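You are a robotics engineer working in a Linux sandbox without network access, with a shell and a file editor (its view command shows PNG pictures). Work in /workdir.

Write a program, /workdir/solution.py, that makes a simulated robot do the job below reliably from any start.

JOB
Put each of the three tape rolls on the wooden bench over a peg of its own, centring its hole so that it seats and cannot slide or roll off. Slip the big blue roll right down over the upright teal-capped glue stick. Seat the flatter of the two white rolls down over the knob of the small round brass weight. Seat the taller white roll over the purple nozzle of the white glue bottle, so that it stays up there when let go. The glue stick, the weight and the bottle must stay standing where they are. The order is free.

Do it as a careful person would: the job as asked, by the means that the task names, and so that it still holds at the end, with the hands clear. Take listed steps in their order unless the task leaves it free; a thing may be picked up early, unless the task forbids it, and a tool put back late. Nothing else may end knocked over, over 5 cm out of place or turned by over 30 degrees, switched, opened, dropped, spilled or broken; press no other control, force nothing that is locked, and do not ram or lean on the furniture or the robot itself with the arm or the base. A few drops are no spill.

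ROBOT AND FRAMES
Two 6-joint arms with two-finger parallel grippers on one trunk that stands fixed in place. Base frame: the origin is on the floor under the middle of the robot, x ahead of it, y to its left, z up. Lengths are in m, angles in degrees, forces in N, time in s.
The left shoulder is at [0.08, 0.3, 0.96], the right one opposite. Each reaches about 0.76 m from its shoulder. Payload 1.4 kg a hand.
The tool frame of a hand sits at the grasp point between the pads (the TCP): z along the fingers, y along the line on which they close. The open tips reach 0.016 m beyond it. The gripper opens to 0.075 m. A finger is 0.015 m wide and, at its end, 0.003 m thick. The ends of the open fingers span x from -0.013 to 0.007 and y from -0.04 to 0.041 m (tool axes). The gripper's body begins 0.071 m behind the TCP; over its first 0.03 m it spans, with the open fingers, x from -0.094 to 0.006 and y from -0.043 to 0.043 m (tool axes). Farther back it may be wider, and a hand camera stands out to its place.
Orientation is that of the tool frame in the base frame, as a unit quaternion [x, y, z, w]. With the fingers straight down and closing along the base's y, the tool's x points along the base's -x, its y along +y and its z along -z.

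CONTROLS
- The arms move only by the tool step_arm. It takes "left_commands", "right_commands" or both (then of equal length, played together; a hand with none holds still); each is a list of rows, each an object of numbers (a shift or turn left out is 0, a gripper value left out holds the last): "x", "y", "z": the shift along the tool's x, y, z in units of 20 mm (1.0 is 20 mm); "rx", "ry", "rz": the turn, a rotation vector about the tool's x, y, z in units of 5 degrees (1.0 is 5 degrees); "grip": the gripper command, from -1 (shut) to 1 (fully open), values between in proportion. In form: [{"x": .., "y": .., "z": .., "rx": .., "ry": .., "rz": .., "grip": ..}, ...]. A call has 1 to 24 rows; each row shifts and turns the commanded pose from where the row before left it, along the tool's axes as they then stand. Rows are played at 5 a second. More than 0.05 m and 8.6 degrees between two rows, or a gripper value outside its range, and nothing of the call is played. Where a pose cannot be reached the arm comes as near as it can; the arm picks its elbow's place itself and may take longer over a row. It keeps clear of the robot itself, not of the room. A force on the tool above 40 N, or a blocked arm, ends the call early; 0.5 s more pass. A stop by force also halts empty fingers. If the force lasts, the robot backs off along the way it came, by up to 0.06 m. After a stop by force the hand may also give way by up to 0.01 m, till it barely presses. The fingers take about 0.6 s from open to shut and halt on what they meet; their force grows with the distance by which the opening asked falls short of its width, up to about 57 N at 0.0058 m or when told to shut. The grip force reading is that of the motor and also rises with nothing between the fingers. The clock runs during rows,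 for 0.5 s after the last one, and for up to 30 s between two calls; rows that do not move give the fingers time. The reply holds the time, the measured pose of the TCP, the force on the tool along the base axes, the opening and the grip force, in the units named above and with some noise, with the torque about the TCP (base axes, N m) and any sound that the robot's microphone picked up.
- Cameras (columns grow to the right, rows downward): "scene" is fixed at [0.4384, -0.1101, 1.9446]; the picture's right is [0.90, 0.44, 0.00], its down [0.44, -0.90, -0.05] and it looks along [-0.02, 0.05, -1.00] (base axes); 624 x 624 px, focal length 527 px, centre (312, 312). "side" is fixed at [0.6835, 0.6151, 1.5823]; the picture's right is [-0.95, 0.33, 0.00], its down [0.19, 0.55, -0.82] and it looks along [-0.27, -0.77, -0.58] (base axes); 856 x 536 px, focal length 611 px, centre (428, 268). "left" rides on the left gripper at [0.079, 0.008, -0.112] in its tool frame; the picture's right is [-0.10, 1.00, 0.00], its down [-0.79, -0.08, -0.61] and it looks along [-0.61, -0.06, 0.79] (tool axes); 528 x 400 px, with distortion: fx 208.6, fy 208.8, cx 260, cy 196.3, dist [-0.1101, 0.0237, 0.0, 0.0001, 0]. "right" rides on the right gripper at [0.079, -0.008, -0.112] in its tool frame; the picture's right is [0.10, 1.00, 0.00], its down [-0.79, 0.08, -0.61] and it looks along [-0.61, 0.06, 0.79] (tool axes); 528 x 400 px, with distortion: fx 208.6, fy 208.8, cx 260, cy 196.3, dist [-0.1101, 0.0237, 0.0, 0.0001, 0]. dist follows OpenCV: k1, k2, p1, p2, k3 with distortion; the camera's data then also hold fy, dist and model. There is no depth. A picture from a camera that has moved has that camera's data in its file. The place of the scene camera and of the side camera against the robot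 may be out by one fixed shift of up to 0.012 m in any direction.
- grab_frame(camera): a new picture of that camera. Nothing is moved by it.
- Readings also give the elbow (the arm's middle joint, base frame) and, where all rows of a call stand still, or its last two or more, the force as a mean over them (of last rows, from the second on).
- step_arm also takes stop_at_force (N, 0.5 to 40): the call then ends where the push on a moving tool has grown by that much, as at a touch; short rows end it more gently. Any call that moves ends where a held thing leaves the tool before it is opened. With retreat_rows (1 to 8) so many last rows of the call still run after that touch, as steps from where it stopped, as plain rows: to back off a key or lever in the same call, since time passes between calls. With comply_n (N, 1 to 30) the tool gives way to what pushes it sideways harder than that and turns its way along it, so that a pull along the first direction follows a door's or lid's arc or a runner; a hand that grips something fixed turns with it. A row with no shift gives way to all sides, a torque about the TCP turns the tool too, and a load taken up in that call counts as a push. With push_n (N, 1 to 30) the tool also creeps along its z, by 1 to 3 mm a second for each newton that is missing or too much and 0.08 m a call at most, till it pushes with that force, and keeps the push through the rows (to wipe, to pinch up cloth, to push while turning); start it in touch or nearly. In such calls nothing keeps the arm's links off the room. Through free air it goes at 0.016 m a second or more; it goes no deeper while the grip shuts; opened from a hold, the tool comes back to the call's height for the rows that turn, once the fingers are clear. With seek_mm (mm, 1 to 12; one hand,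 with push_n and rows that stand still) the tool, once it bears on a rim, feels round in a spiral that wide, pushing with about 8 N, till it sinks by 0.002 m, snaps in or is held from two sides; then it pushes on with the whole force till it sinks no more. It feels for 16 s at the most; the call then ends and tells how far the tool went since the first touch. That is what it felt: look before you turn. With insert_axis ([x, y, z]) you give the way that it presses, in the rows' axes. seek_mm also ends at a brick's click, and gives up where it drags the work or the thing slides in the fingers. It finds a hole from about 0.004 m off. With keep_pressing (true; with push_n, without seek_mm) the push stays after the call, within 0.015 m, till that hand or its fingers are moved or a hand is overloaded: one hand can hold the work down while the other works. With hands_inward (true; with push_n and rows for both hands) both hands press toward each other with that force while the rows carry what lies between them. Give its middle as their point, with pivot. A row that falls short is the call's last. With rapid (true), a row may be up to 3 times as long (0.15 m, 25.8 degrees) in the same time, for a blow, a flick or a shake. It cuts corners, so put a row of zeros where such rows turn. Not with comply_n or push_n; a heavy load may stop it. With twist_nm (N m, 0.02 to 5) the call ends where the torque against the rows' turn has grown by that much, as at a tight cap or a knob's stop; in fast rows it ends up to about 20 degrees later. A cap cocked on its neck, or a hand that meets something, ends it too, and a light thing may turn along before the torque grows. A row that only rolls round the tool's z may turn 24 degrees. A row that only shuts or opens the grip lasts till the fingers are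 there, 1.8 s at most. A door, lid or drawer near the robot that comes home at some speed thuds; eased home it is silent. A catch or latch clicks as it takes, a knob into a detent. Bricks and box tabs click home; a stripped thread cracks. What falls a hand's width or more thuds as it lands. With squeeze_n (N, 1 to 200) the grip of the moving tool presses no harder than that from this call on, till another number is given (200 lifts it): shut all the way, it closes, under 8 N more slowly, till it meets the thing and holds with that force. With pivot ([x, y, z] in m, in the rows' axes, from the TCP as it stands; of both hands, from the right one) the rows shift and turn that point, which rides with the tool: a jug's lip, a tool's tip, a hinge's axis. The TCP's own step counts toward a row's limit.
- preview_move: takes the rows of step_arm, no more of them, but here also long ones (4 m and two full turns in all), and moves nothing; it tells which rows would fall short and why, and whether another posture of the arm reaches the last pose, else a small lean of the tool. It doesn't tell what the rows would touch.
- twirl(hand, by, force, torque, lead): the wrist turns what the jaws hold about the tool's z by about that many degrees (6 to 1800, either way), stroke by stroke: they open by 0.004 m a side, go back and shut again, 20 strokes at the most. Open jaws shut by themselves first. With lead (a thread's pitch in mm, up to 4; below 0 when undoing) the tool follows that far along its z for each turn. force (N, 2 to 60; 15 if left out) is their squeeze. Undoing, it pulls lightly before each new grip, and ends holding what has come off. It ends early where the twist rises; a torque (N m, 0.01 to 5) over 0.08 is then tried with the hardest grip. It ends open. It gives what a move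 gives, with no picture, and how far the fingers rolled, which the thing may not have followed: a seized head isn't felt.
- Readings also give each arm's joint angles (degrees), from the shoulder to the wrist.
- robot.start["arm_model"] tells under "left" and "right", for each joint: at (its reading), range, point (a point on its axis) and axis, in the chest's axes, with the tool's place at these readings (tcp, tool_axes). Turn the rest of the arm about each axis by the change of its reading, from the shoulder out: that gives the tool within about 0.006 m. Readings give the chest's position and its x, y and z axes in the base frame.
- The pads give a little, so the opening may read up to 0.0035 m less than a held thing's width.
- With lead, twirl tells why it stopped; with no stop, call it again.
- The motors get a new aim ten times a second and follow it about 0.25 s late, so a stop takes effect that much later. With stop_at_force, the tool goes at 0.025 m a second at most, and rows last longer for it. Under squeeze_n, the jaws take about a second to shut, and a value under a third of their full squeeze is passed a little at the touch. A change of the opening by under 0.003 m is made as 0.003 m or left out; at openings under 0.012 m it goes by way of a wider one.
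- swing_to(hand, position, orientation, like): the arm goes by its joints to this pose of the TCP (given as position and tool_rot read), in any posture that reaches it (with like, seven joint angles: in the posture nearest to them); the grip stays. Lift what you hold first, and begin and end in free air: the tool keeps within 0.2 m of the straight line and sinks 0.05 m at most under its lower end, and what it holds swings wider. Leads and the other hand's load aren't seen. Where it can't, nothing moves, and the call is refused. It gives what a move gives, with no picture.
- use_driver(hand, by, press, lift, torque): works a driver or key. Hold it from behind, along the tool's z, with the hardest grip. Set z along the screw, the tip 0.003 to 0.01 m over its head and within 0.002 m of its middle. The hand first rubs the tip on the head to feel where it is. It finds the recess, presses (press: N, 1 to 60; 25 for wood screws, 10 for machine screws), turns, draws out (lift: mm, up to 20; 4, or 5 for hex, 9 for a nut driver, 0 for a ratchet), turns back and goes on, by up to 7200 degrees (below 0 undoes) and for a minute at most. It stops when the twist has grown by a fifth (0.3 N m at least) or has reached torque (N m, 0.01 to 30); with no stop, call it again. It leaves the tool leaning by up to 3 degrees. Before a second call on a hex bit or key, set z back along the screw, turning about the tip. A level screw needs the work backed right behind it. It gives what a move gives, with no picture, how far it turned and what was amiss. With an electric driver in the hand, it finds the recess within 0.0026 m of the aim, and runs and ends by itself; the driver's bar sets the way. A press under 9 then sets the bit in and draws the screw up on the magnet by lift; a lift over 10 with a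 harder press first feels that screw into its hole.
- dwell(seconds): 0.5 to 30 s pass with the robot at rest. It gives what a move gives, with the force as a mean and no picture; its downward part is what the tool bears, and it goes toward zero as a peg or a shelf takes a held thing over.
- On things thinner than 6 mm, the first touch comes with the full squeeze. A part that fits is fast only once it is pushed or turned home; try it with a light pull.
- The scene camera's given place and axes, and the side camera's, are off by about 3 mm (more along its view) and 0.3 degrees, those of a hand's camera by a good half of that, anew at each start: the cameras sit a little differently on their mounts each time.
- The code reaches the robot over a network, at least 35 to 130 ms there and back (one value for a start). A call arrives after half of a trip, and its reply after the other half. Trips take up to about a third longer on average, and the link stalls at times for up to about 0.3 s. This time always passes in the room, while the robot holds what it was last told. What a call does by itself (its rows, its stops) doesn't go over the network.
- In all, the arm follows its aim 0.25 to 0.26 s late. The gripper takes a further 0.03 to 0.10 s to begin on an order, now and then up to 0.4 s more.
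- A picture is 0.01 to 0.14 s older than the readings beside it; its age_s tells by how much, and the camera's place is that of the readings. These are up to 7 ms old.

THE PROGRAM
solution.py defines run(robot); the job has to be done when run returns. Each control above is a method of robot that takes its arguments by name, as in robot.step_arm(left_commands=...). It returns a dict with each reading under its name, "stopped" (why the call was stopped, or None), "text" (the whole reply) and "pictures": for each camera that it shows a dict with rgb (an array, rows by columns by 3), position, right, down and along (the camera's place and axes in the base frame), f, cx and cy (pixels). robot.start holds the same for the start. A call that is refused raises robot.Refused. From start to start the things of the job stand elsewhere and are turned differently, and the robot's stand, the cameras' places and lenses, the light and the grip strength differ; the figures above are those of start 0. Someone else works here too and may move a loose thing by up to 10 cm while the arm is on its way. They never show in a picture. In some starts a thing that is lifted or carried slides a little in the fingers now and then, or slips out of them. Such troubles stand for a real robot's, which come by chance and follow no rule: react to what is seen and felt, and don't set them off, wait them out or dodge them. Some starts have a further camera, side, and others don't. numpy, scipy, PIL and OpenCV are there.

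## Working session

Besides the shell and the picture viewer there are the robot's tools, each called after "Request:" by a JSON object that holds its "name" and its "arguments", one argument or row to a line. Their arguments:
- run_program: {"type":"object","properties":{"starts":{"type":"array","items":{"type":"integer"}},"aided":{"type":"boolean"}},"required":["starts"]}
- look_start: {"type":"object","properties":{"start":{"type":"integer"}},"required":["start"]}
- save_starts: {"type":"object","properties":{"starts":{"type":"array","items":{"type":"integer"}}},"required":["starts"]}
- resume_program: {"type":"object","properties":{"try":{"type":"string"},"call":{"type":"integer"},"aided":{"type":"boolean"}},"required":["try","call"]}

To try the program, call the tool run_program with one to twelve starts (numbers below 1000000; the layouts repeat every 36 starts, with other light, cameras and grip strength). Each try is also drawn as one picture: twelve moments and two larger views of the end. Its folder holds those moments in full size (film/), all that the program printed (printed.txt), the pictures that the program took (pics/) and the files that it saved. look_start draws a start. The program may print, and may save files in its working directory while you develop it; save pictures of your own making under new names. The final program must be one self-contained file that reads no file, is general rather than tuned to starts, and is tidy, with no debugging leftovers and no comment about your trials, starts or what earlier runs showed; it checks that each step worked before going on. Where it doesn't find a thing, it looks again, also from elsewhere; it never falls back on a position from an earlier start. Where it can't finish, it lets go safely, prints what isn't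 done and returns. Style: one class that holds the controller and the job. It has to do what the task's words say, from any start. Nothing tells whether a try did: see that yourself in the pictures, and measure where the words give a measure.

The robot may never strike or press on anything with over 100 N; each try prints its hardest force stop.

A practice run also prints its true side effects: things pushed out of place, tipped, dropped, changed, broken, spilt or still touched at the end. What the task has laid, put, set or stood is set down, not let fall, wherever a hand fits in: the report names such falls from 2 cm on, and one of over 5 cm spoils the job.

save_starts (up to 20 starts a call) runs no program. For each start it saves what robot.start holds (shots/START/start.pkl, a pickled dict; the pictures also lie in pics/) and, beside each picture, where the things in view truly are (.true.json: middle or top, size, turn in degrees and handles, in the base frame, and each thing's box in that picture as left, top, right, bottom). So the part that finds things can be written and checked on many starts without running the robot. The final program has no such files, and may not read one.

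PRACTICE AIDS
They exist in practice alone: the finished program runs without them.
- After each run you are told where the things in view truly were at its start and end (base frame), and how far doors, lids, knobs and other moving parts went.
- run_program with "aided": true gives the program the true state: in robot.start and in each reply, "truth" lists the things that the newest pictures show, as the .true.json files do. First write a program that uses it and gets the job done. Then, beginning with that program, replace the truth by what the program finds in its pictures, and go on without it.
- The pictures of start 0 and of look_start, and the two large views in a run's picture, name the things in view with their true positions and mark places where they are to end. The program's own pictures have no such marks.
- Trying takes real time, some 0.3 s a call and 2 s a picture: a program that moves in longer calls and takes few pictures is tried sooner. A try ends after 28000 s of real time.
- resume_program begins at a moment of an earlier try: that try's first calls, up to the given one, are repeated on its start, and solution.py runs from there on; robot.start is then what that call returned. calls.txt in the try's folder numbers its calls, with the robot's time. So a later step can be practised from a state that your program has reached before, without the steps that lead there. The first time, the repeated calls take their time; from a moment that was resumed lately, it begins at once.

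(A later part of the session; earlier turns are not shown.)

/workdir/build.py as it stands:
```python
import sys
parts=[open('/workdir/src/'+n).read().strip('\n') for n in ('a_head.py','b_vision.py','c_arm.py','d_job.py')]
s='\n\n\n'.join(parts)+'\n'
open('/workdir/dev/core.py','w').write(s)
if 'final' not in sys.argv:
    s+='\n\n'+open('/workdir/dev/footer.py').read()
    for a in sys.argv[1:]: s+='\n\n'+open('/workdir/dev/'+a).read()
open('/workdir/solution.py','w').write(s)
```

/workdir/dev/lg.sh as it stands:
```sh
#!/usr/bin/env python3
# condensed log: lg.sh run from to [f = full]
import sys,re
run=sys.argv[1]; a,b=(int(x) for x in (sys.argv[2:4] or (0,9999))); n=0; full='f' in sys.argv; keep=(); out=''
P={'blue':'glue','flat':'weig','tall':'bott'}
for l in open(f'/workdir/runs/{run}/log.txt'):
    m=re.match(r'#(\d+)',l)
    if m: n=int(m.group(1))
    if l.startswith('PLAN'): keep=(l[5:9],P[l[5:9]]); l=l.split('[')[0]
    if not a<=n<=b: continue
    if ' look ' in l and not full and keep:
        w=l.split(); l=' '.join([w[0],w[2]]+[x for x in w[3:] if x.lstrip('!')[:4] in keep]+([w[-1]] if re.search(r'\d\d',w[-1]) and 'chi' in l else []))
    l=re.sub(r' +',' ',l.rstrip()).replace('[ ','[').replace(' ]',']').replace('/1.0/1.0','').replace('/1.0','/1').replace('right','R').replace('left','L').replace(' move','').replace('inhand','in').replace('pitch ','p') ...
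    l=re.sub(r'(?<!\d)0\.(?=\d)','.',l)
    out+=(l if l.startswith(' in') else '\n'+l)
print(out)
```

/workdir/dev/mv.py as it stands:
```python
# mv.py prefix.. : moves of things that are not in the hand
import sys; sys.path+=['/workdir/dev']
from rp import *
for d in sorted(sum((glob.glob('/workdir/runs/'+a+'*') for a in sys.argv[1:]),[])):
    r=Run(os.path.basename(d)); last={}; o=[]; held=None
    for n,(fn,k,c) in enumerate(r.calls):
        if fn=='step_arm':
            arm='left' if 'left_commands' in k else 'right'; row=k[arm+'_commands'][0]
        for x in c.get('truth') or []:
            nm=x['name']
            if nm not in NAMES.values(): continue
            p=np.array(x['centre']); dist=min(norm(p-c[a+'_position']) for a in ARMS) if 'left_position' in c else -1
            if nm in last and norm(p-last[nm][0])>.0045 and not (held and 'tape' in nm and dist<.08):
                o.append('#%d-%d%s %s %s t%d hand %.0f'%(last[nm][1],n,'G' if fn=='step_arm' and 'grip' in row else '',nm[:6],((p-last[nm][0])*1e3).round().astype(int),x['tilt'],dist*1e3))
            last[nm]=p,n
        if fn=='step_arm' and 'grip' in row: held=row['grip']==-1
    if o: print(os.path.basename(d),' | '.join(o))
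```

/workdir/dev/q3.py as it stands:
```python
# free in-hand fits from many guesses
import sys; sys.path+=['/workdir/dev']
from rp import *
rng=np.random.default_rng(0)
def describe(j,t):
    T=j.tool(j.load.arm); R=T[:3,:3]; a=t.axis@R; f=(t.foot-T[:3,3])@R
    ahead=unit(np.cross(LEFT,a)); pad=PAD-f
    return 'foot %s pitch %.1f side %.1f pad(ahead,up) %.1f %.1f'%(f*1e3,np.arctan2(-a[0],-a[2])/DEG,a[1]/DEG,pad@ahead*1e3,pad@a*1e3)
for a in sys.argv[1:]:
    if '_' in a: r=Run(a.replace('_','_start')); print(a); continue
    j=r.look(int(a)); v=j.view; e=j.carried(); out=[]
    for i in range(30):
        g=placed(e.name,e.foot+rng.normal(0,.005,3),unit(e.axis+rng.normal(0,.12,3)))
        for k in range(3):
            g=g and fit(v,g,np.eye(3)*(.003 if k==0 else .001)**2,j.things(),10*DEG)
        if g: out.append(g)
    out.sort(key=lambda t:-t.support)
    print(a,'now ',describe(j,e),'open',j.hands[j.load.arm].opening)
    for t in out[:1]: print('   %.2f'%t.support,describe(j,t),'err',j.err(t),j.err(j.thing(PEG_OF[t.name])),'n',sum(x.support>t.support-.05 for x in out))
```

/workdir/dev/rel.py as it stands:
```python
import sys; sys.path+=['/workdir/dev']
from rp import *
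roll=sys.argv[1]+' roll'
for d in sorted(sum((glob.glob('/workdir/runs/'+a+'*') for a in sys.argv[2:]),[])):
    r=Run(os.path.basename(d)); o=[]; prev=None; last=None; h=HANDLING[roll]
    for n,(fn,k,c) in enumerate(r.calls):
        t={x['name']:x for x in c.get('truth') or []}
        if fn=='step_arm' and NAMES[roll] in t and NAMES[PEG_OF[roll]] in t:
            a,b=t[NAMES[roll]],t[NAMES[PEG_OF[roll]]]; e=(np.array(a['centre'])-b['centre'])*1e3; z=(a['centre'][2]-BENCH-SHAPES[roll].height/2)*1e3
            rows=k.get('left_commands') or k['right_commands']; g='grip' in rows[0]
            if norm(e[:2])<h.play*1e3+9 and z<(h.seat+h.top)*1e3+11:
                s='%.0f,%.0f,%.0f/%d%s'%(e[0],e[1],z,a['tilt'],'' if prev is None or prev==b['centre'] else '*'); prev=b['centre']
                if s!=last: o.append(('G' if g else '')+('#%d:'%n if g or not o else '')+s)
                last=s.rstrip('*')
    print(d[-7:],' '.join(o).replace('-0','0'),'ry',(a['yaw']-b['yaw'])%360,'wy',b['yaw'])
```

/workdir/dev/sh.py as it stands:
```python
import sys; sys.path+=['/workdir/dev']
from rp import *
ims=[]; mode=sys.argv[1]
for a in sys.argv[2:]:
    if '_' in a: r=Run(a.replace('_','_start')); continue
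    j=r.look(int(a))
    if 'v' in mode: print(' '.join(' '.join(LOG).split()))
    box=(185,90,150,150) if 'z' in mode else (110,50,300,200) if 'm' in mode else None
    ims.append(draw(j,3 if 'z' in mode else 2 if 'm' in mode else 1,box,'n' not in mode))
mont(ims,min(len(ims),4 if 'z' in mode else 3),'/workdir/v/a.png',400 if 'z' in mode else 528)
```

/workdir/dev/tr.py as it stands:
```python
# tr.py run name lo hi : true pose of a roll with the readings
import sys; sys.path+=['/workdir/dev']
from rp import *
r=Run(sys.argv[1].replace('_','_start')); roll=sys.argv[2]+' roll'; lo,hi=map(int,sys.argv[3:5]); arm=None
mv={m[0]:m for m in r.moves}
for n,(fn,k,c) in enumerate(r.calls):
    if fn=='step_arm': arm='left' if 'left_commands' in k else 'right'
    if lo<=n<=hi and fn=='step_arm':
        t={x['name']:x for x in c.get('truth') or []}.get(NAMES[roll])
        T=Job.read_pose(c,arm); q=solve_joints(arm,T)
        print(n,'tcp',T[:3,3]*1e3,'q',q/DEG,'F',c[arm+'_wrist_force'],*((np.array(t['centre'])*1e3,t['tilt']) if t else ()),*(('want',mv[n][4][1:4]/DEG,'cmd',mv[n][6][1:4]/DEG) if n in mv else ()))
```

Request:
{"name": "run_program", "arguments": {
  "starts": [14,15,16,17,18,19,20,21,22,23,24,25],
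  "aided": true
}}

```text
start 14: the program ran to its end; ended at 469 s after 202 calls; force stops 0; side effects: masking tape tipped; picture: runs/019_start14/film.png
truly, at the start (base frame, m): masking tape middle [0.47, 0.116, 0.892], turned -83.0 degrees; glue stick middle [0.546, 0.009, 0.928], turned 100.0 degrees; narrow tape roll middle [0.404, -0.023, 0.886], turned -17.0 degrees; brass paper weight middle [0.524, -0.114, 0.902], turned -136.0 degrees; medium tape roll middle [0.408, -0.128, 0.892], turned -54.0 degrees; glue bottle middle [0.55, -0.273, 0.967], turned 119.0 degrees; light pad middle [0.56, 0.46, 0.888], turned -90.0 degrees; light pad key middle [0.47, 0.612, 0.897], slid to -0.0 (shut 0.0, open 0.002); right press bench drawer middle [0.558, 0.083, 0.741], slid to 0.0 (shut 0.0, open 0.385)
truly, at the end (base frame, m): masking tape middle [0.536, 0.034, 0.936], turned -139.0 degrees; glue stick middle [0.546, 0.009, 0.928], turned 100.0 degrees; narrow tape roll middle [0.524, -0.115, 0.907], turned -34.0 degrees; brass paper weight middle [0.524, -0.114, 0.902], turned -136.0 degrees; medium tape roll middle [0.551, -0.272, 1.042], turned -77.0 degrees; glue bottle middle [0.55, -0.273, 0.967], turned 119.0 degrees; light pad middle [0.56, 0.46, 0.888], turned -90.0 degrees; light pad key middle [0.47, 0.612, 0.897], slid to -0.0 (shut 0.0, open 0.002)
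truly, parts that move: light pad key slides from 0 (shut) to 2 (open) mm: -0 at the start, -0 to -0 on the way, -0 at the end; right press bench drawer slides from 0 (shut) to 385 (open) mm: 0 at the start, 0 to 0 on the way, 0 at the end; screw press platen slides from 0 (shut) to 60 (open) mm: 0 at the start, 0 to 0 on the way, 0 at the end; screw press bar turns from 0 (shut) to 200 (open) degrees: 0 at the start, 0 to 0 on the way, 0 at the end
DROP blue roll at 23 [-19.8  21.  124.5]
Setback: the blue roll has left the fingers.
  at call 25 seat
DROP flat roll at 68 [-118.8   92.2   81. ]
Setback: the flat roll has left the fingers.
  at call 70 seat
Not done: the blue roll is not on the glue stick.
calls 202 pics 89 t 469.2 real 653

start 15: the program ran to its end; ended at 375 s after 175 calls; force stops 0; side effects: spare tape was dropped, not set down; spare tape was dropped, not set down; picture: runs/019_start15/film.png
truly, at the start (base frame, m): masking tape middle [0.501, 0.143, 0.892], turned 120.0 degrees; glue stick middle [0.659, 0.072, 0.928], turned 114.0 degrees; narrow tape roll middle [0.44, -0.018, 0.886], turned 176.0 degrees; brass paper weight middle [0.68, -0.134, 0.902], turned 31.0 degrees; medium tape roll middle [0.526, -0.176, 0.892], turned 82.0 degrees; glue bottle middle [0.531, -0.083, 0.967], turned 129.0 degrees; light pad middle [0.61, 0.51, 0.888], turned -90.0 degrees; right press bench drawer middle [0.608, 0.133, 0.741], slid to 0.0 (shut 0.0, open 0.385); light pad key middle [0.52, 0.662, 0.897], slid to -0.0 (shut 0.0, open 0.002)
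truly, at the end (base frame, m): masking tape middle [0.646, 0.073, 0.892], turned 99.0 degrees; glue stick middle [0.659, 0.072, 0.928], turned 114.0 degrees; narrow tape roll middle [0.68, -0.134, 0.909], turned 164.0 degrees; brass paper weight middle [0.68, -0.134, 0.902], turned 30.0 degrees; medium tape roll middle [0.532, -0.082, 1.042], turned 73.0 degrees; glue bottle middle [0.531, -0.083, 0.967], turned 129.0 degrees; light pad middle [0.61, 0.51, 0.888], turned -90.0 degrees
truly, parts that move: right press bench drawer slides from 0 (shut) to 385 (open) mm: 0 at the start, 0 to 0 on the way, 0 at the end; light pad key slides from 0 (shut) to 2 (open) mm: -0 at the start, -0 to -0 on the way, -0 at the end; screw press platen slides from 0 (shut) to 60 (open) mm: 0 at the start, 0 to 0 on the way, 0 at the end; screw press bar turns from 0 (shut) to 200 (open) degrees: 0 at the start, 0 to 0 on the way, 0 at the end
Setback: the blue roll has left the fingers.
  at call 18 pick
DROP tall roll at 64 [ -5.  -91.2 183.5]
Setback: the tall roll has left the fingers.
  at call 66 seat
DROP flat roll at 109 [-226.4   97.7  199.8]
Setback: the flat roll has left the fingers.
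  at call 111 seat
calls 175 pics 68 t 374.5 real 553

start 16: the program ran to its end; ended at 280 s after 131 calls; force stops 0; side effects: none; picture: runs/019_start16/film.png
truly, at the start (base frame, m): masking tape middle [0.543, 0.222, 0.892], turned 26.0 degrees; glue stick middle [0.604, 0.033, 0.928], turned -94.0 degrees; narrow tape roll middle [0.435, 0.014, 0.886], turned -146.0 degrees; brass paper weight middle [0.577, -0.173, 0.902], turned 135.0 degrees; medium tape roll middle [0.49, -0.077, 0.892], turned 62.0 degrees; glue bottle middle [0.588, -0.288, 0.967], turned 60.0 degrees; light pad middle [0.61, 0.51, 0.888], turned -90.0 degrees; right press bench drawer middle [0.608, 0.133, 0.741], slid to 0.0 (shut 0.0, open 0.385); light pad key middle [0.52, 0.662, 0.897], slid to -0.0 (shut 0.0, open 0.002)
truly, at the end (base frame, m): masking tape middle [0.605, 0.04, 0.892], turned 9.0 degrees; glue stick middle [0.604, 0.033, 0.928], turned -94.0 degrees; narrow tape roll middle [0.578, -0.173, 0.907], turned -144.0 degrees; brass paper weight middle [0.578, -0.173, 0.902], turned 135.0 degrees; medium tape roll middle [0.588, -0.288, 1.042], turned 36.0 degrees; glue bottle middle [0.588, -0.288, 0.967], turned 60.0 degrees; light pad middle [0.61, 0.51, 0.888], turned -90.0 degrees
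truly, parts that move: right press bench drawer slides from 0 (shut) to 385 (open) mm: 0 at the start, 0 to 0 on the way, 0 at the end; light pad key slides from 0 (shut) to 2 (open) mm: -0 at the start, -0 to -0 on the way, -0 at the end; screw press platen slides from 0 (shut) to 60 (open) mm: 0 at the start, 0 to 0 on the way, 0 at the end; screw press bar turns from 0 (shut) to 200 (open) degrees: 0 at the start, 0 to 0 on the way, 0 at the end
DROP flat roll at 52 [-135.7  138.    48.9]
Setback: the flat roll has left the fingers.
  at call 54 seat
DROP tall roll at 98 [-96.  211.5  37.3]
Setback: the tall roll has left the fingers.
  at call 100 seat
calls 131 pics 46 t 279.5 real 420

start 17: the program ran to its end; ended at 301 s after 135 calls; force stops 0; side effects: none; picture: runs/019_start17/film.png
truly, at the start (base frame, m): masking tape middle [0.547, 0.167, 0.892], turned 98.0 degrees; glue stick middle [0.572, -0.013, 0.928], turned -157.0 degrees; narrow tape roll middle [0.48, -0.081, 0.886], turned 83.0 degrees; brass paper weight middle [0.493, 0.053, 0.902], turned 168.0 degrees; medium tape roll middle [0.499, -0.218, 0.892], turned -117.0 degrees; glue bottle middle [0.627, -0.205, 0.967], turned 176.0 degrees; light pad middle [0.61, 0.51, 0.888], turned -90.0 degrees; right press bench drawer middle [0.608, 0.133, 0.741], slid to 0.0 (shut 0.0, open 0.385); light pad key middle [0.52, 0.662, 0.897], slid to -0.0 (shut 0.0, open 0.002)
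truly, at the end (base frame, m): masking tape middle [0.569, -0.017, 0.892], turned 88.0 degrees; glue stick middle [0.572, -0.013, 0.928], turned -157.0 degrees; narrow tape roll middle [0.493, 0.053, 0.907], turned 94.0 degrees; brass paper weight middle [0.493, 0.053, 0.902], turned 168.0 degrees; medium tape roll middle [0.627, -0.207, 1.042], turned -118.0 degrees; glue bottle middle [0.627, -0.205, 0.967], turned 176.0 degrees; light pad middle [0.61, 0.51, 0.888], turned -90.0 degrees
truly, parts that move: right press bench drawer slides from 0 (shut) to 385 (open) mm: 0 at the start, 0 to 0 on the way, 0 at the end; light pad key slides from 0 (shut) to 2 (open) mm: -0 at the start, -0 to -0 on the way, -0 at the end; screw press platen slides from 0 (shut) to 60 (open) mm: 0 at the start, 0 to 0 on the way, 0 at the end; screw press bar turns from 0 (shut) to 200 (open) degrees: 0 at the start, 0 to 0 on the way, 0 at the end
DROP flat roll at 21 [ -13.9 -129.7   37.8]
Setback: the flat roll has left the fingers.
  at call 23 seat
DROP tall roll at 98 [-106.5  -17.5  196.3]
Setback: the tall roll has left the fingers.
  at call 100 seat
calls 135 pics 47 t 300.7 real 475

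start 18: the program ran to its end; ended at 280 s after 136 calls; force stops 0; side effects: none; picture: runs/019_start18/film.png
truly, at the start (base frame, m): masking tape middle [0.496, 0.248, 0.892], turned 151.0 degrees; glue stick middle [0.565, 0.12, 0.928], turned -129.0 degrees; narrow tape roll middle [0.45, -0.022, 0.886], turned 11.0 degrees; brass paper weight middle [0.573, -0.02, 0.902], turned -16.0 degrees; medium tape roll middle [0.425, -0.138, 0.892], turned 85.0 degrees; glue bottle middle [0.658, -0.149, 0.967], turned 128.0 degrees; light pad middle [0.61, 0.51, 0.888], turned -90.0 degrees; right press bench drawer middle [0.608, 0.133, 0.741], slid to 0.0 (shut 0.0, open 0.385)
truly, at the end (base frame, m): masking tape middle [0.56, 0.116, 0.892], turned 135.0 degrees; glue stick middle [0.565, 0.12, 0.928], turned -129.0 degrees; narrow tape roll middle [0.571, -0.021, 0.907], turned 4.0 degrees; brass paper weight middle [0.573, -0.02, 0.902], turned -16.0 degrees; medium tape roll middle [0.657, -0.149, 1.042], turned 63.0 degrees; glue bottle middle [0.658, -0.149, 0.967], turned 128.0 degrees; light pad middle [0.61, 0.51, 0.888], turned -90.0 degrees
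truly, parts that move: right press bench drawer slides from 0 (shut) to 385 (open) mm: 0 at the start, 0 to 0 on the way, 0 at the end; screw press platen slides from 0 (shut) to 60 (open) mm: 0 at the start, 0 to 0 on the way, 0 at the end; screw press bar turns from 0 (shut) to 200 (open) degrees: 0 at the start, 0 to 0 on the way, 0 at the end
DROP flat roll at 52 [-82.1  -0.7  59.3]
Setback: the flat roll has left the fingers.
  at call 54 seat
DROP tall roll at 101 [-217.8    8.1   61. ]
Setback: the tall roll has left the fingers.
  at call 103 seat
calls 136 pics 47 t 280.0 real 417

start 19: the program ran to its end; ended at 244 s after 106 calls; force stops 0; side effects: none; picture: runs/019_start19/film.png
truly, at the start (base frame, m): masking tape middle [0.504, 0.221, 0.892], turned -77.0 degrees; glue stick middle [0.609, 0.197, 0.928], turned -165.0 degrees; narrow tape roll middle [0.541, 0.096, 0.886], turned 114.0 degrees; brass paper weight middle [0.63, -0.042, 0.902], turned 137.0 degrees; medium tape roll middle [0.49, -0.159, 0.892], turned -89.0 degrees; glue bottle middle [0.593, -0.13, 0.967], turned -9.0 degrees; right press bench drawer middle [0.558, 0.183, 0.741], slid to 0.0 (shut 0.0, open 0.385); light pad middle [0.56, 0.56, 0.888], turned -90.0 degrees; silicone release board middle [0.75, 0.255, 0.88], turned 0.0 degrees
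truly, at the end (base frame, m): masking tape middle [0.611, 0.203, 0.893], turned -74.0 degrees; glue stick middle [0.609, 0.197, 0.928], turned -165.0 degrees; narrow tape roll middle [0.63, -0.043, 0.909], turned 124.0 degrees; brass paper weight middle [0.63, -0.042, 0.902], turned 137.0 degrees; medium tape roll middle [0.596, -0.128, 1.042], turned -90.0 degrees; glue bottle middle [0.593, -0.13, 0.967], turned -9.0 degrees; light pad middle [0.56, 0.56, 0.888], turned -90.0 degrees
truly, parts that move: right press bench drawer slides from 0 (shut) to 385 (open) mm: 0 at the start, 0 to 0 on the way, 0 at the end; screw press platen slides from 0 (shut) to 60 (open) mm: 0 at the start, 0 to 0 on the way, 0 at the end; screw press bar turns from 0 (shut) to 200 (open) degrees: 0 at the start, 0 to 0 on the way, 0 at the end
DROP flat roll at 50 [-105.8   71.1   64. ]
Setback: the flat roll has left the fingers.
  at call 52 seat
DROP tall roll at 101 [  0.6   0.2 188.9]
Setback: the tall roll has left the fingers.
  at call 103 seat
calls 106 pics 38 t 243.6 real 427

start 20: the program ran to its end; ended at 249 s after 115 calls; force stops 0; side effects: none; picture: runs/019_start20/film.png
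truly, at the start (base frame, m): masking tape middle [0.558, 0.241, 0.892], turned -27.0 degrees; glue stick middle [0.439, 0.101, 0.928], turned 31.0 degrees; narrow tape roll middle [0.383, 0.006, 0.886], turned -30.0 degrees; brass paper weight middle [0.591, -0.086, 0.902], turned -179.0 degrees; medium tape roll middle [0.383, -0.199, 0.892], turned -96.0 degrees; glue bottle middle [0.518, -0.291, 0.967], turned 174.0 degrees; light pad middle [0.56, 0.51, 0.888], turned -90.0 degrees; right press bench drawer middle [0.558, 0.133, 0.741], slid to 0.0 (shut 0.0, open 0.385)
truly, at the end (base frame, m): masking tape middle [0.434, 0.098, 0.892], turned -41.0 degrees; glue stick middle [0.439, 0.101, 0.928], turned 31.0 degrees; narrow tape roll middle [0.589, -0.087, 0.907], turned -55.0 degrees; brass paper weight middle [0.591, -0.086, 0.902], turned -179.0 degrees; medium tape roll middle [0.522, -0.29, 1.042], turned -113.0 degrees; glue bottle middle [0.518, -0.291, 0.967], turned 173.0 degrees; light pad middle [0.56, 0.51, 0.888], turned -90.0 degrees
truly, parts that move: right press bench drawer slides from 0 (shut) to 385 (open) mm: 0 at the start, 0 to 0 on the way, 0 at the end; screw press platen slides from 0 (shut) to 60 (open) mm: 0 at the start, 0 to 0 on the way, 0 at the end; screw press bar turns from 0 (shut) to 200 (open) degrees: 0 at the start, 0 to 0 on the way, 0 at the end
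DROP flat roll at 25 [-4.8 -2.9 58.2]
Setback: the flat roll has left the fingers.
  at call 27 seat
DROP tall roll at 110 [ -1.8  -0.1 190.1]
Setback: the tall roll has left the fingers.
  at call 112 seat
calls 115 pics 42 t 249.2 real 441

start 21: the program ran to its end; ended at 290 s after 136 calls; force stops 0; side effects: none; picture: runs/019_start21/film.png
truly, at the start (base frame, m): masking tape middle [0.542, 0.271, 0.892], turned 22.0 degrees; glue stick middle [0.579, 0.164, 0.928], turned 121.0 degrees; narrow tape roll middle [0.399, 0.101, 0.886], turned -23.0 degrees; brass paper weight middle [0.436, 0.008, 0.902], turned -142.0 degrees; medium tape roll middle [0.375, -0.143, 0.892], turned -110.0 degrees; glue bottle middle [0.547, 0.006, 0.967], turned -153.0 degrees; right press bench drawer middle [0.558, 0.183, 0.741], slid to 0.0 (shut 0.0, open 0.385); light pad middle [0.56, 0.56, 0.888], turned -90.0 degrees; light pad key middle [0.47, 0.712, 0.897], slid to -0.0 (shut 0.0, open 0.002); silicone release board middle [0.75, 0.255, 0.88], turned 0.0 degrees
truly, at the end (base frame, m): masking tape middle [0.583, 0.169, 0.893], turned 26.0 degrees; glue stick middle [0.579, 0.164, 0.928], turned 121.0 degrees; narrow tape roll middle [0.462, 0.054, 0.907], turned -24.0 degrees; brass paper weight middle [0.461, 0.055, 0.902], turned -152.0 degrees; medium tape roll middle [0.548, 0.006, 1.042], turned -87.0 degrees; glue bottle middle [0.547, 0.006, 0.967], turned -153.0 degrees; light pad middle [0.56, 0.56, 0.888], turned -90.0 degrees
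truly, parts that move: right press bench drawer slides from 0 (shut) to 385 (open) mm: 0 at the start, 0 to 0 on the way, 0 at the end; light pad key slides from 0 (shut) to 2 (open) mm: -0 at the start, -0 to -0 on the way, -0 at the end; screw press platen slides from 0 (shut) to 60 (open) mm: 0 at the start, 0 to 0 on the way, 0 at the end; screw press bar turns from 0 (shut) to 200 (open) degrees: 0 at the start, 0 to 0 on the way, 0 at the end
Setback: the blue roll has left the fingers.
  at call 22 seat
DROP blue roll at 36 [ -1.9 151.   -0.2]
DROP tall roll at 99 [-151.1 -126.2  132.4]
Setback: the tall roll has left the fingers.
  at call 101 seat
calls 136 pics 47 t 289.8 real 474

start 22: the program ran to its end; ended at 304 s after 137 calls; force stops 0; side effects: none; picture: runs/019_start22/film.png
truly, at the start (base frame, m): masking tape middle [0.585, 0.191, 0.892], turned -176.0 degrees; glue stick middle [0.546, 0.074, 0.928], turned 88.0 degrees; narrow tape roll middle [0.417, -0.068, 0.886], turned 41.0 degrees; brass paper weight middle [0.649, 0.036, 0.902], turned -28.0 degrees; medium tape roll middle [0.507, -0.139, 0.892], turned -84.0 degrees; glue bottle middle [0.585, -0.175, 0.967], turned 158.0 degrees; light pad middle [0.61, 0.51, 0.888], turned -90.0 degrees; right press bench drawer middle [0.608, 0.133, 0.741], slid to 0.0 (shut 0.0, open 0.385); light pad key middle [0.52, 0.662, 0.897], slid to -0.0 (shut 0.0, open 0.002)
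truly, at the end (base frame, m): masking tape middle [0.547, 0.082, 0.892], turned 171.0 degrees; glue stick middle [0.546, 0.074, 0.928], turned 88.0 degrees; narrow tape roll middle [0.673, -0.054, 0.907], turned 156.0 degrees; brass paper weight middle [0.673, -0.054, 0.902], turned -27.0 degrees; medium tape roll middle [0.585, -0.175, 1.042], turned -91.0 degrees; glue bottle middle [0.585, -0.175, 0.967], turned 158.0 degrees; light pad middle [0.61, 0.51, 0.888], turned -90.0 degrees
truly, parts that move: right press bench drawer slides from 0 (shut) to 385 (open) mm: 0 at the start, 0 to 0 on the way, 0 at the end; light pad key slides from 0 (shut) to 2 (open) mm: -0 at the start, -0 to -0 on the way, -0 at the end; screw press platen slides from 0 (shut) to 60 (open) mm: 0 at the start, 0 to 0 on the way, 0 at the end; screw press bar turns from 0 (shut) to 200 (open) degrees: 0 at the start, 0 to 0 on the way, 0 at the end
DROP flat roll at 23 [-20.6 -11.4  67.8]
Setback: the flat roll has left the fingers.
  at call 25 seat
DROP tall roll at 41 [-77.5  36.1  32.4]
Setback: the tall roll has left the fingers.
  at call 43 pick
calls 137 pics 46 t 303.7 real 497

start 23: the program ran to its end; ended at 273 s after 126 calls; force stops 0; side effects: none; picture: runs/019_start23/film.png
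truly, at the start (base frame, m): masking tape middle [0.508, 0.142, 0.892], turned -123.0 degrees; glue stick middle [0.649, 0.044, 0.928], turned 117.0 degrees; narrow tape roll middle [0.423, 0.0, 0.886], turned -135.0 degrees; brass paper weight middle [0.663, -0.042, 0.902], turned -92.0 degrees; medium tape roll middle [0.54, -0.248, 0.892], turned -133.0 degrees; glue bottle middle [0.509, -0.09, 0.967], turned 129.0 degrees; light pad middle [0.61, 0.51, 0.888], turned -90.0 degrees; right press bench drawer middle [0.608, 0.133, 0.741], slid to 0.0 (shut 0.0, open 0.385)
truly, at the end (base frame, m): masking tape middle [0.64, 0.052, 0.892], turned -104.0 degrees; glue stick middle [0.649, 0.044, 0.928], turned 117.0 degrees; narrow tape roll middle [0.662, -0.042, 0.907], turned -63.0 degrees; brass paper weight middle [0.662, -0.041, 0.902], turned -92.0 degrees; medium tape roll middle [0.511, -0.089, 1.042], turned -118.0 degrees; glue bottle middle [0.509, -0.09, 0.967], turned 129.0 degrees; light pad middle [0.61, 0.51, 0.888], turned -90.0 degrees
truly, parts that move: right press bench drawer slides from 0 (shut) to 385 (open) mm: 0 at the start, 0 to 0 on the way, 0 at the end; screw press platen slides from 0 (shut) to 60 (open) mm: 0 at the start, 0 to 0 on the way, 0 at the end; screw press bar turns from 0 (shut) to 200 (open) degrees: 0 at the start, 0 to 0 on the way, 0 at the end
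DROP flat roll at 22 [-168.4   13.3  192.6]
Setback: the flat roll has left the fingers.
  at call 24 seat
DROP tall roll at 102 [  29.9 -159.    17.9]
calls 126 pics 44 t 273.3 real 457

start 24: the program ran to its end; ended at 336 s after 151 calls; force stops 0; side effects: none; picture: runs/019_start24/film.png
truly, at the start (base frame, m): masking tape middle [0.495, 0.2, 0.892], turned 0.0 degrees; glue stick middle [0.493, 0.098, 0.928], turned -81.0 degrees; narrow tape roll middle [0.404, 0.029, 0.886], turned 124.0 degrees; brass paper weight middle [0.668, 0.034, 0.902], turned 110.0 degrees; medium tape roll middle [0.468, -0.117, 0.892], turned -58.0 degrees; glue bottle middle [0.61, -0.202, 0.967], turned 11.0 degrees; light pad middle [0.61, 0.51, 0.888], turned -90.0 degrees; right press bench drawer middle [0.608, 0.133, 0.741], slid to 0.0 (shut 0.0, open 0.385); light pad key middle [0.52, 0.662, 0.897], slid to -0.0 (shut 0.0, open 0.002)
truly, at the end (base frame, m): masking tape middle [0.486, 0.097, 0.892], turned 2.0 degrees; glue stick middle [0.493, 0.098, 0.928], turned -81.0 degrees; narrow tape roll middle [0.67, 0.036, 0.907], turned 172.0 degrees; brass paper weight middle [0.67, 0.036, 0.902], turned 106.0 degrees; medium tape roll middle [0.61, -0.201, 1.042], turned -73.0 degrees; glue bottle middle [0.61, -0.202, 0.967], turned 11.0 degrees; light pad middle [0.61, 0.51, 0.888], turned -90.0 degrees
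truly, parts that move: right press bench drawer slides from 0 (shut) to 385 (open) mm: 0 at the start, 0 to 0 on the way, 0 at the end; light pad key slides from 0 (shut) to 2 (open) mm: -0 at the start, -0 to -0 on the way, -0 at the end; screw press platen slides from 0 (shut) to 60 (open) mm: 0 at the start, 0 to 0 on the way, 0 at the end; screw press bar turns from 0 (shut) to 200 (open) degrees: 0 at the start, 0 to 0 on the way, 0 at the end
DROP flat roll at 27 [-3.   2.9 60.4]
Setback: the flat roll has left the fingers.
  at call 29 seat
DROP blue roll at 46 [ -5.3 104.2 115. ]
Setback: the blue roll has left the fingers.
  at call 48 seat
calls 151 pics 56 t 335.7 real 535

start 25: the program ran to its end; ended at 275 s after 129 calls; force stops 0; side effects: none; picture: runs/019_start25/film.png
truly, at the start (base frame, m): masking tape middle [0.548, 0.259, 0.892], turned -79.0 degrees; glue stick middle [0.556, 0.163, 0.928], turned -3.0 degrees; narrow tape roll middle [0.475, 0.067, 0.886], turned -101.0 degrees; brass paper weight middle [0.42, -0.084, 0.902], turned -157.0 degrees; medium tape roll middle [0.53, -0.116, 0.892], turned 77.0 degrees; glue bottle middle [0.574, -0.208, 0.967], turned 31.0 degrees; light pad middle [0.56, 0.51, 0.888], turned -90.0 degrees; right press bench drawer middle [0.558, 0.133, 0.741], slid to 0.0 (shut 0.0, open 0.385); light pad key middle [0.47, 0.662, 0.897], slid to -0.0 (shut 0.0, open 0.002)
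truly, at the end (base frame, m): masking tape middle [0.556, 0.169, 0.892], turned -93.0 degrees; glue stick middle [0.556, 0.163, 0.928], turned -3.0 degrees; narrow tape roll middle [0.421, -0.084, 0.907], turned -118.0 degrees; brass paper weight middle [0.42, -0.084, 0.902], turned -157.0 degrees; medium tape roll middle [0.573, -0.208, 1.042], turned 75.0 degrees; glue bottle middle [0.574, -0.208, 0.967], turned 30.0 degrees; light pad middle [0.56, 0.51, 0.888], turned -90.0 degrees
truly, parts that move: right press bench drawer slides from 0 (shut) to 385 (open) mm: 0 at the start, 0 to 0 on the way, 0 at the end; light pad key slides from 0 (shut) to 2 (open) mm: -0 at the start, -0 to -0 on the way, -0 at the end; screw press platen slides from 0 (shut) to 60 (open) mm: 0 at the start, 0 to 0 on the way, 0 at the end; screw press bar turns from 0 (shut) to 200 (open) degrees: 0 at the start, 0 to 0 on the way, 0 at the end
DROP blue roll at 21 [-11.9  96.8  98.6]
Setback: the blue roll has left the fingers.
  at call 23 seat
DROP tall roll at 98 [-43.8  91.7 201.4]
Setback: the tall roll has left the fingers.
  at call 100 seat
calls 129 pics 46 t 274.9 real 434
```

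```bash
cd /workdir && export OMP_NUM_THREADS=1 && python3 dev/mv.py 019 | cut -c1-420; python3 dev/rel.py flat 019_start15 019_start19 019_start24 | cut -c1-600; python3 dev/tr.py 019_14 blue 22 28
```

```text
019_start14 #23-24G maskin [ 11   2 -81] t90 hand 96 | #68-69G narrow [  0   0 -80] t0 hand 89
019_start15 #64-65G medium [   3    1 -183] t0 hand 188 | #109-110G narrow [   1    1 -202] t0 hand 209
019_start17 #98-99G medium [   1    0 -197] t0 hand 198
019_start19 #50-51G narrow [  1  -1 -64] t0 hand 87
019_start20 #26-27G narrow [-86  18 -39] t180 hand 112
019_start21 #21-22 maskin [ 36  44 -27] t0 hand 150 | #58-59 brass  [25 47  0] t0 hand 109 | #99-100G medium [   3   -2 -131] t0 hand 161
019_start22 #23-24G narrow [-44 -21 -69] t180 hand 89 | #77-78 brass  [ 20 -75   0] t0 hand 120 | #78-79 brass  [  3 -15   0] t0 hand 128
019_start23 #22-23G narrow [   0    0 -196] t0 hand 221
019_start24 #46-47G maskin [   0   -1 -116] t0 hand 130 | #62-63 brass  [-4 -3  0] t0 hand 60 | #73-74 brass  [5 3 0] t0 hand 61
019_start25 #21-22G maskin [-19  -2 -98] t0 hand 129 | #98-99G medium [   0    0 -201] t0 hand 206
start15 #145:-5,-3,47/11 -6,-2,47/11 -5,-2,50/11 -3,-1,54/13 -5,-2,51/12 4,1,55/12 -7,-2,54/7 0,0,40/9 0,0,27/1 0,0,26/1 G#170:0,0,23/5 ry 134.0 wy 30.0
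start19 #73:-7,3,53/14 -1,0,41/14 0,0,33/7 0,0,24/4 0,-1,24/4 G#79:0,-1,23/5 ry 347.0 wy 137.0
start24 G#28:-1,-3,39/39 G#29:-1,-3,37/45 -1,-3,37/46 -1,-3,37/45 G#62:-1,-3,38/48* -1,-5,40/45* -3,-1,55/15 -1,-1,41/14* 0,0,39/7 0,0,30/6 0,0,23/5 -1,0,22/3 G#79:0,0,21/0 ry 66.0 wy 106.0
23 tcp [ 505.2   -5.1 1017.9] q [-36.3  16.6  85.5  13.2  -6.4  -0.9] F [1.8, -0.7, -0.5] [ 524.   31. 1017.] 16 want [16.3 85.8 12.8] cmd [15.9 85.5 11.7]
24 tcp [ 505.9   -5.5 1019.1] q [-36.3  16.5  85.6  12.8  -6.5  -0.9] F [0.5, -0.3, -1.1] [535.  33. 936.] 90
25 tcp [ 508.1   -6.4 1023.1] q [-36.2  16.5  85.4  12.1  -6.2  -0.7] F [-0.8, 1.0, -2.4] [536.  34. 936.] 90
26 tcp [ 510.5   -8.2 1077. ] q [-36.4  12.7  84.4   9.3  -6.7  -0.1] F [1.3, -0.6, 1.0] [536.  34. 936.] 90 want [13.4 84.7 10.8] cmd [12.8 84.5  9.4]
27 tcp [ 268.1  299.4 1078.3] q [ -1.1 -26.   89.5  87.5  -0.7   1.6] F [-0.3, -0.1, -1.2] [536.  34. 936.] 90
28 tcp [ 268.2  299.8 1077.9] q [ -0.9 -25.8  89.4  87.6  -0.6   1.6] F [0.2, -0.7, 2.1] [536.  34. 936.] 90 want [-25.1  89.3  88.2] cmd [-25.4  89.4  87.9]
```

View /workdir/runs/019_start14/film.png

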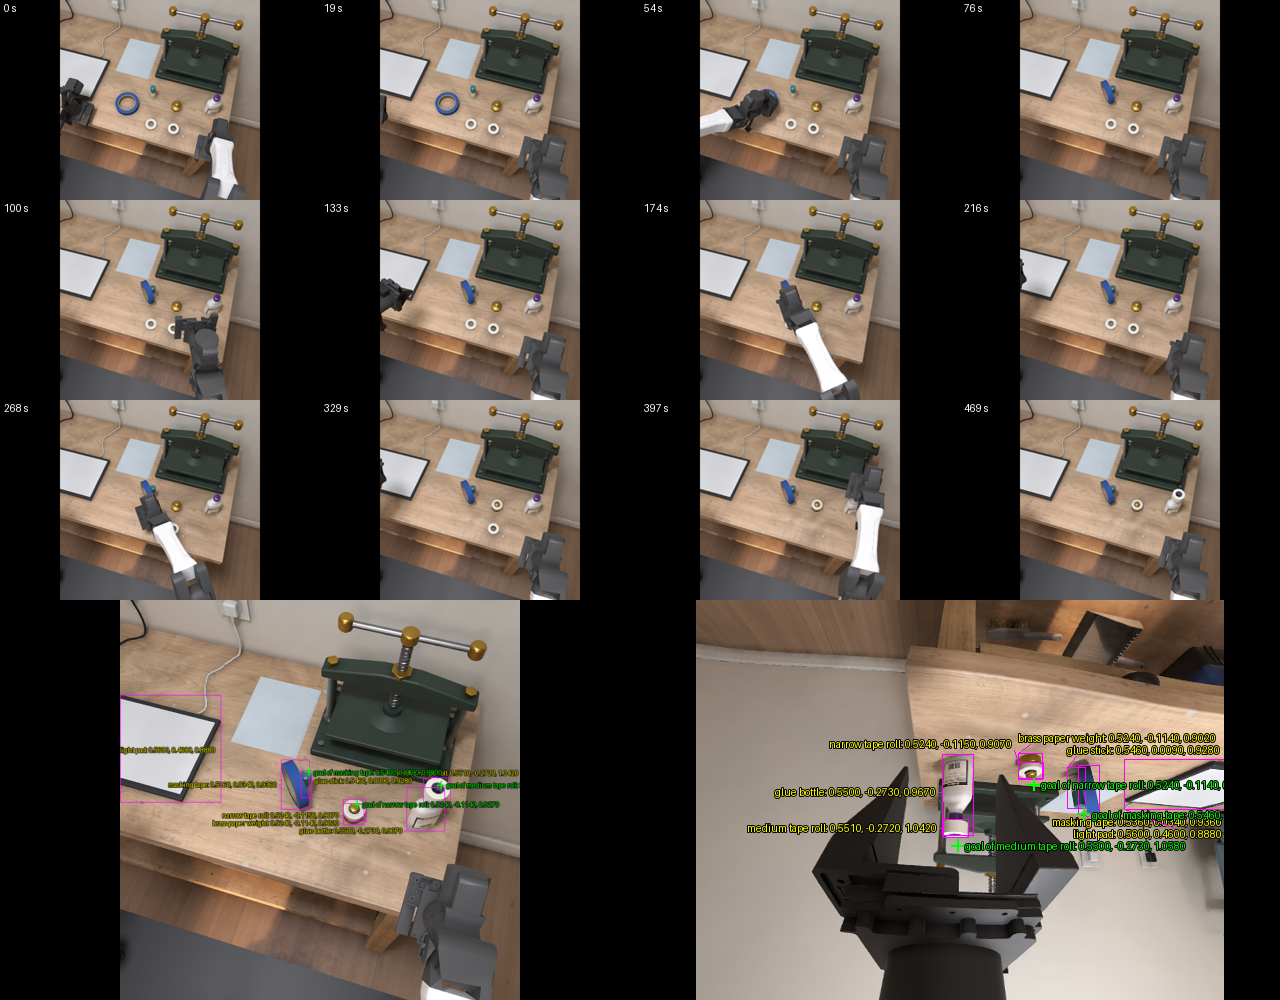

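```bash
cd /workdir && export OMP_NUM_THREADS=1 && python3 dev/lg.sh 019_start15 143 175 | cut -c1-150; python3 dev/lg.sh 019_start19 72 83| cut -c1-150;  python3 dev/rel.py flat 017 019_start1[4678] 019_start2[0-35] | sed -E 's/#[0-9]+:.*,5[0-9]\/[0-9]+ //'
```

```text
#143 R 5 [-9.1 .4 -8.3] off [-.1 -1. -3.]
#144 R weig:.91 flat:.80/.2/.8 in [9.4 -0. 15.4] p52.5 s.0 t11.3 rel [-2.5 -2.4 60.5] err [-1.3 -4.3 .1] [-.7 -3.6 -.1]
#145 R 2 [-3. 1.6 -8.7] off [.2 -1.1 -3.6]
#146 R 1 [-.1 1.3 3.8] off [-.4 .4 -4.]
#147 R 1 [.3 -.4 4.] off [-.1 -.6 -1.4]
#148 R weig:.97 flat:.85/.2/.8 in [10.5 .1 13.3] p53.5 s-.0 t11.8 rel [-7.5 -2.7 50.7] err [-4.3 -4.6 .3] [-.7 -3.6 -.1]
#149 R 1 [2. .7 1.2] off [1. -.2 2.1]
#150 R weig:.94 flat:.83/.1/.8 in [10.1 -0. 14.6] p53.6 s.0 t13.2 rel [-2.9 -1. 54.3] err [-2. -4. -0.] [-.8 -3.6 -.1]
#151 R 1 [-2.5 .3 -2.2] off [-.6 -.5 -.8]
#152 R weig:.95 flat:.85/.1/.8 in [13.8 .3 7.2] p53.6 s.0 t12.8 rel [-14.1 -3.3 50.8] err [-11.2 -5.3 -.5] [-.8 -3.6 -.1]
#153 R 2 [8.9 -.4 1.2] off [-.1 .4 3.5]
#154 R 1 [.2 -.1 -3.3] off [.5 .5 2.5]
#155 R weig:.75 flat:.82/.1/.8 in [14. .3 6.5] p53.2 s.0 t13.5 rel [-6.1 -1.7 54.6] err [-12. -6.6 -.8] [-.6 -3.6 -.1]
#156 R 8 [7.5 .1 -19.6] off [2.5 .4 12.3]
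#157 R 3 [0. 0. 18.3] off [-.1 -1.5 -.9]
#158 scene
#159 side
#160 L weig:.96
#161 R weig:.96 flat:.97/.1/.8 in [10.5 .1 13.5] p59.4 s.0 t10.2 rel [12.7 2.7 65.7] err [-2.6 -4.5 -.5] [-1.3 -3.9 -.1]
#162 R 4 [-22. .8 -0.] off [-1. 0. .2]
#163 R weig:.95 flat:.99/.1/.8 in [10.6 0. 13.9] p59.4 s.0 t9.8 rel [-9.5 -2.6 66.1] err [-2.7 -4.8 -.2] [-1.2 -3.9 -.1]
#164 R 1 [1.2 .1 -7.5] off [.2 .6 -1.]
#165 R 1 [-.1 -.5 -4.7] off [1.3 .1 2.3]
#166 R weig:.97 flat:.91/.1/.9 in [12.4 0. 14.2] p63.0 s-.0 t4.7 rel [-7.8 -2. 53.1] err [-2.5 -4.1 -1.1] [-1.3 -3.9 -.1]
#167 R 8 [8.6 -0. -18.3] off [-2.2 .5 2.9]
#168 R 3 [1.5 -.1 -11.5] off [.4 .3 .7]
#169 R 1 [.3 -.2 -4.6] off [.1 .1 3.1]
#170 grip R {'grip': .7600000000000002} .0659
#171 R 8 [0. 0. 59.] off [-.1 .2 -1.1]
#172 R !flat:.36/.8/.7 weig:.83/1/.6
STEP park
#174 R 28 [-406.7 -145.1 99.1] off [-.7 1. .5]
#175 scene flat:.86 weig:.73/1/.6
STEP park
STEP park

#72 L 1 [.7 1. -7.2] off [.1 -.3 -.9]
#73 L 1 [-.1 -0. -5.] off [.1 .4 1.6]
#74 L weig:.84 flat:.90/1/.9 in [8.8 0. 16.9] p48.3 s.0 t13.8 rel [-5.4 3. 53.5] err [-8.3 -3.6 .1] [-8.6 -4.1 -.1]
#75 L 8 [7. .8 -18.2] off [-.9 -.1 5.9]
#76 L 3 [1.4 .3 -13.3] off [1.1 -.6 6.7]
#77 L 2 [-.9 .5 -9.5] off [1.4 -.1 1.4]
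#78 L 1 [-1.2 .1 -3.7] off [1.8 -.8 4.]
#79 grip L {'grip': .7600000000000002} .0658
#80 L 8 [0. 0. 59.] off [.2 .1 -4.5]
#81 L flat:.91/1/.8 weig:.96/1/.7
STEP park
#83 L 27 [-333. 355.4 104.] off [.2 1. 3.5]
start37 -1,0,40/12 0,0,26/4 1,0,22/1 G#35:1,0,21/0 ry 182.0 wy -65.0
start39 -1,0,40/10 0,0,28/2 1,0,23/0 G#35:1,0,21/0 ry 216.0 wy 133.0
start40 -1,0,40/12 0,0,24/4 2,-1,21/2 G#34:2,-1,21/0 ry 41.0 wy 58.0
start41 #56:-5,-2,49/10 -1,0,39/10* -1,1,29/2 0,1,25/0 -1,0,22/0 G#62:-1,0,21/0 ry 62.0 wy 81.0
start42 -1,0,39/11 0,0,29/4 0,0,25/2 G#66:0,0,21/0 ry 266.0 wy 1.0
start43 -1,0,40/11 0,0,27/3 -1,-1,21/1 G#68:-1,-1,21/0 ry 63.0 wy -130.0
start45 -1,0,40/11 0,0,38/4 0,1,31/9* 1,0,27/3* 1,0,22/0 G#66:1,0,21/0 ry 318.0 wy -4.0
start46 0,0,40/12 1,-1,28/5 1,0,22/2 G#71:1,0,21/0 ry 108.0 wy 107.0
start47 0,0,40/11 0,0,38/3* 1,0,30/9* 0,0,24/2* 1,1,22/0 G#62:1,1,21/0 ry 88.0 wy -173.0
start48 0,0,40/11 0,0,38/4 0,0,37/10 0,0,27/3 -2,0,21/1 G#60:-2,0,21/0 ry 264.0 wy -23.0
start49 -1,0,39/10 0,0,35/3 0,-1,23/1 -1,-1,21/0 ry 300.0 wy -39.0
_start8 -1,0,39/9* G#58:0,2,21/0 ry 146.0 wy 108.0
start14 -1,0,40/12 1,0,27/4 0,-1,22/2 G#121:0,-1,21/0 ry 102.0 wy -136.0
start16 -1,0,39/10* 0,0,25/2 0,0,22/0 G#81:0,0,21/0 ry 81.0 wy 135.0
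start17 -1,-1,40/11 0,0,27/3 0,0,22/0 0,0,21/0 ry 286.0 wy 168.0
start18 -1,0,40/10 0,0,33/3 -2,-1,22/0 G#83:-2,-1,21/0 ry 20.0 wy -16.0
start20 -1,0,39/170 0,0,38/177 0,0,36/172 0,0,28/178 -2,-1,22/179 G#87:-2,-1,21/180 ry 124.0 wy -179.0
start21 0,0,39/10 1,-1,25/1 1,-1,22/1 G#81:1,-1,21/0 ry 128.0 wy -152.0
start22 -1,0,41/168* 0,0,28/176 0,0,22/179 G#101:0,0,21/180 ry 183.0 wy -27.0
start23 -1,-1,39/10* 0,0,38/3 0,1,28/8* 0,-1,31/3* 1,-1,25/1 0,-1,24/0 G#57:0,-1,21/0 ry 29.0 wy -92.0
start25 -1,1,40/12 0,0,23/3 0,0,21/1 G#79:1,0,21/0 ry 39.0 wy -157.0
```

```bash
cd /workdir && export OMP_NUM_THREADS=1 && python3 build.py && python3 dev/lg.sh 019_start15 128 142 | cut -c1-150; python3 dev/q3.py 019_15 144 148 152 163; python3 dev/sh.py z 019_15 144 148 152 172 && cp v/a.png v/b.png && python3 dev/sh.py zn 019_15 144 148 152 172 && python3 -c "
import cv2,numpy as np
cv2.imwrite('v/a.png',np.vstack([cv2.imread('v/b.png'),cv2.imread('v/a.png')]))"
```

```text
#128 R 29 [120.5 -149.8 194.8] off [-.6 -.7 -3.]
#129 R flat:.74/.0/.8 in [11.1 .1 12.9] p53.8 s-.0 t14.8 rel [-63.5 -4.8 228.4] err [-3.5 -6.1 -1.1] [-1.6 -3.9 -.1]
#130 scene weig:.85/.8/.4
#131 R 16 [57.6 -11.8 -163.1] off [.5 1.3 2.9]
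#132 R weig:.95 flat:.94/.1/.8 in [18.7 .1 5.4] p60.8 s.0 t5.9 rel [-15.2 -1.2 64.9] err [-14.3 -4.4 -4.4] [-1.6 -3.9 -.1]
#133 R 1 [0. 0. .1] off [-.1 -1.4 -.7]
#134 scene
#135 sweig:.89/1/.2
#136 R weig:.93 flat:.92/.2/.8 in [20.5 .7 1.7] p60.6 s.0 t6.0 rel [-19.1 -3.7 64.6] err [-18. -6.6 -4.7] [-1.4 -3.7 -.1]
#137 R 4 [10.7 -1.1 1.4] off [-.8 .1 1.8]
#138 R weig:.99 flat:.83/.0/.8 in [14.2 .3 7.2] p54.3 s.0 t16.7 rel [-.8 .1 71.5] err [-10.8 -6.1 -.9] [-1.4 -3.7 -.1]
#139 R 1 [0. 0. 0.] off [-0. -0. -.1]
#140 scene
#141 sweig:.93/1/.3
#142 R weig:.78 flat:.74/1/.7 in [8.8 -.1 12.7] p48.8 s.0 t22.3 rel [5.2 1.1 74.8] err [-4.5 -5.1 2.1] [-.5 -3.6 -.1]
019_15
144 now  foot [ 9.4 -0.  15.4] pitch 52.5 side -0.0 pad(ahead,up) 0.8 9.9 open 0.0509
   0.82 foot [ 5.  -5.4 -2.7] pitch 51.1 side 1.0 pad(ahead,up) 12.4 -4.8 err [-14.  -12.9  12.1] [-0.7 -3.6 -0.1] n 1
148 now  foot [10.5  0.1 13.3] pitch 53.5 side 0.0 pad(ahead,up) 2.9 9.6 open 0.0509
   0.65 foot [16.9  1.7  3.3] pitch 54.2 side 0.6 pad(ahead,up) 14.7 8.9 err [-16.2  -5.9  -1.2] [-0.7 -3.6 -0.1] n 2
152 now  foot [13.8  0.3  7.2] pitch 53.6 side 0.0 pad(ahead,up) 9.8 8.7 open 0.0509
   0.82 foot [16.  -3.8  3.1] pitch 53.0 side 1.0 pad(ahead,up) 14.5 7.9 err [-14.7 -10.3  -0.9] [-0.8 -3.6 -0.1] n 2
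163 now  foot [10.6  0.  13.9] pitch 59.4 side 0.0 pad(ahead,up) 1.5 10.3 open 0.0509
   0.58 foot [ 20.1  -1.1 -11.1] pitch 72.5 side -0.3 pad(ahead,up) 25.9 11.9 err [-27.1 -12.3  -0. ] [-1.2 -3.9 -0.1] n 3
```

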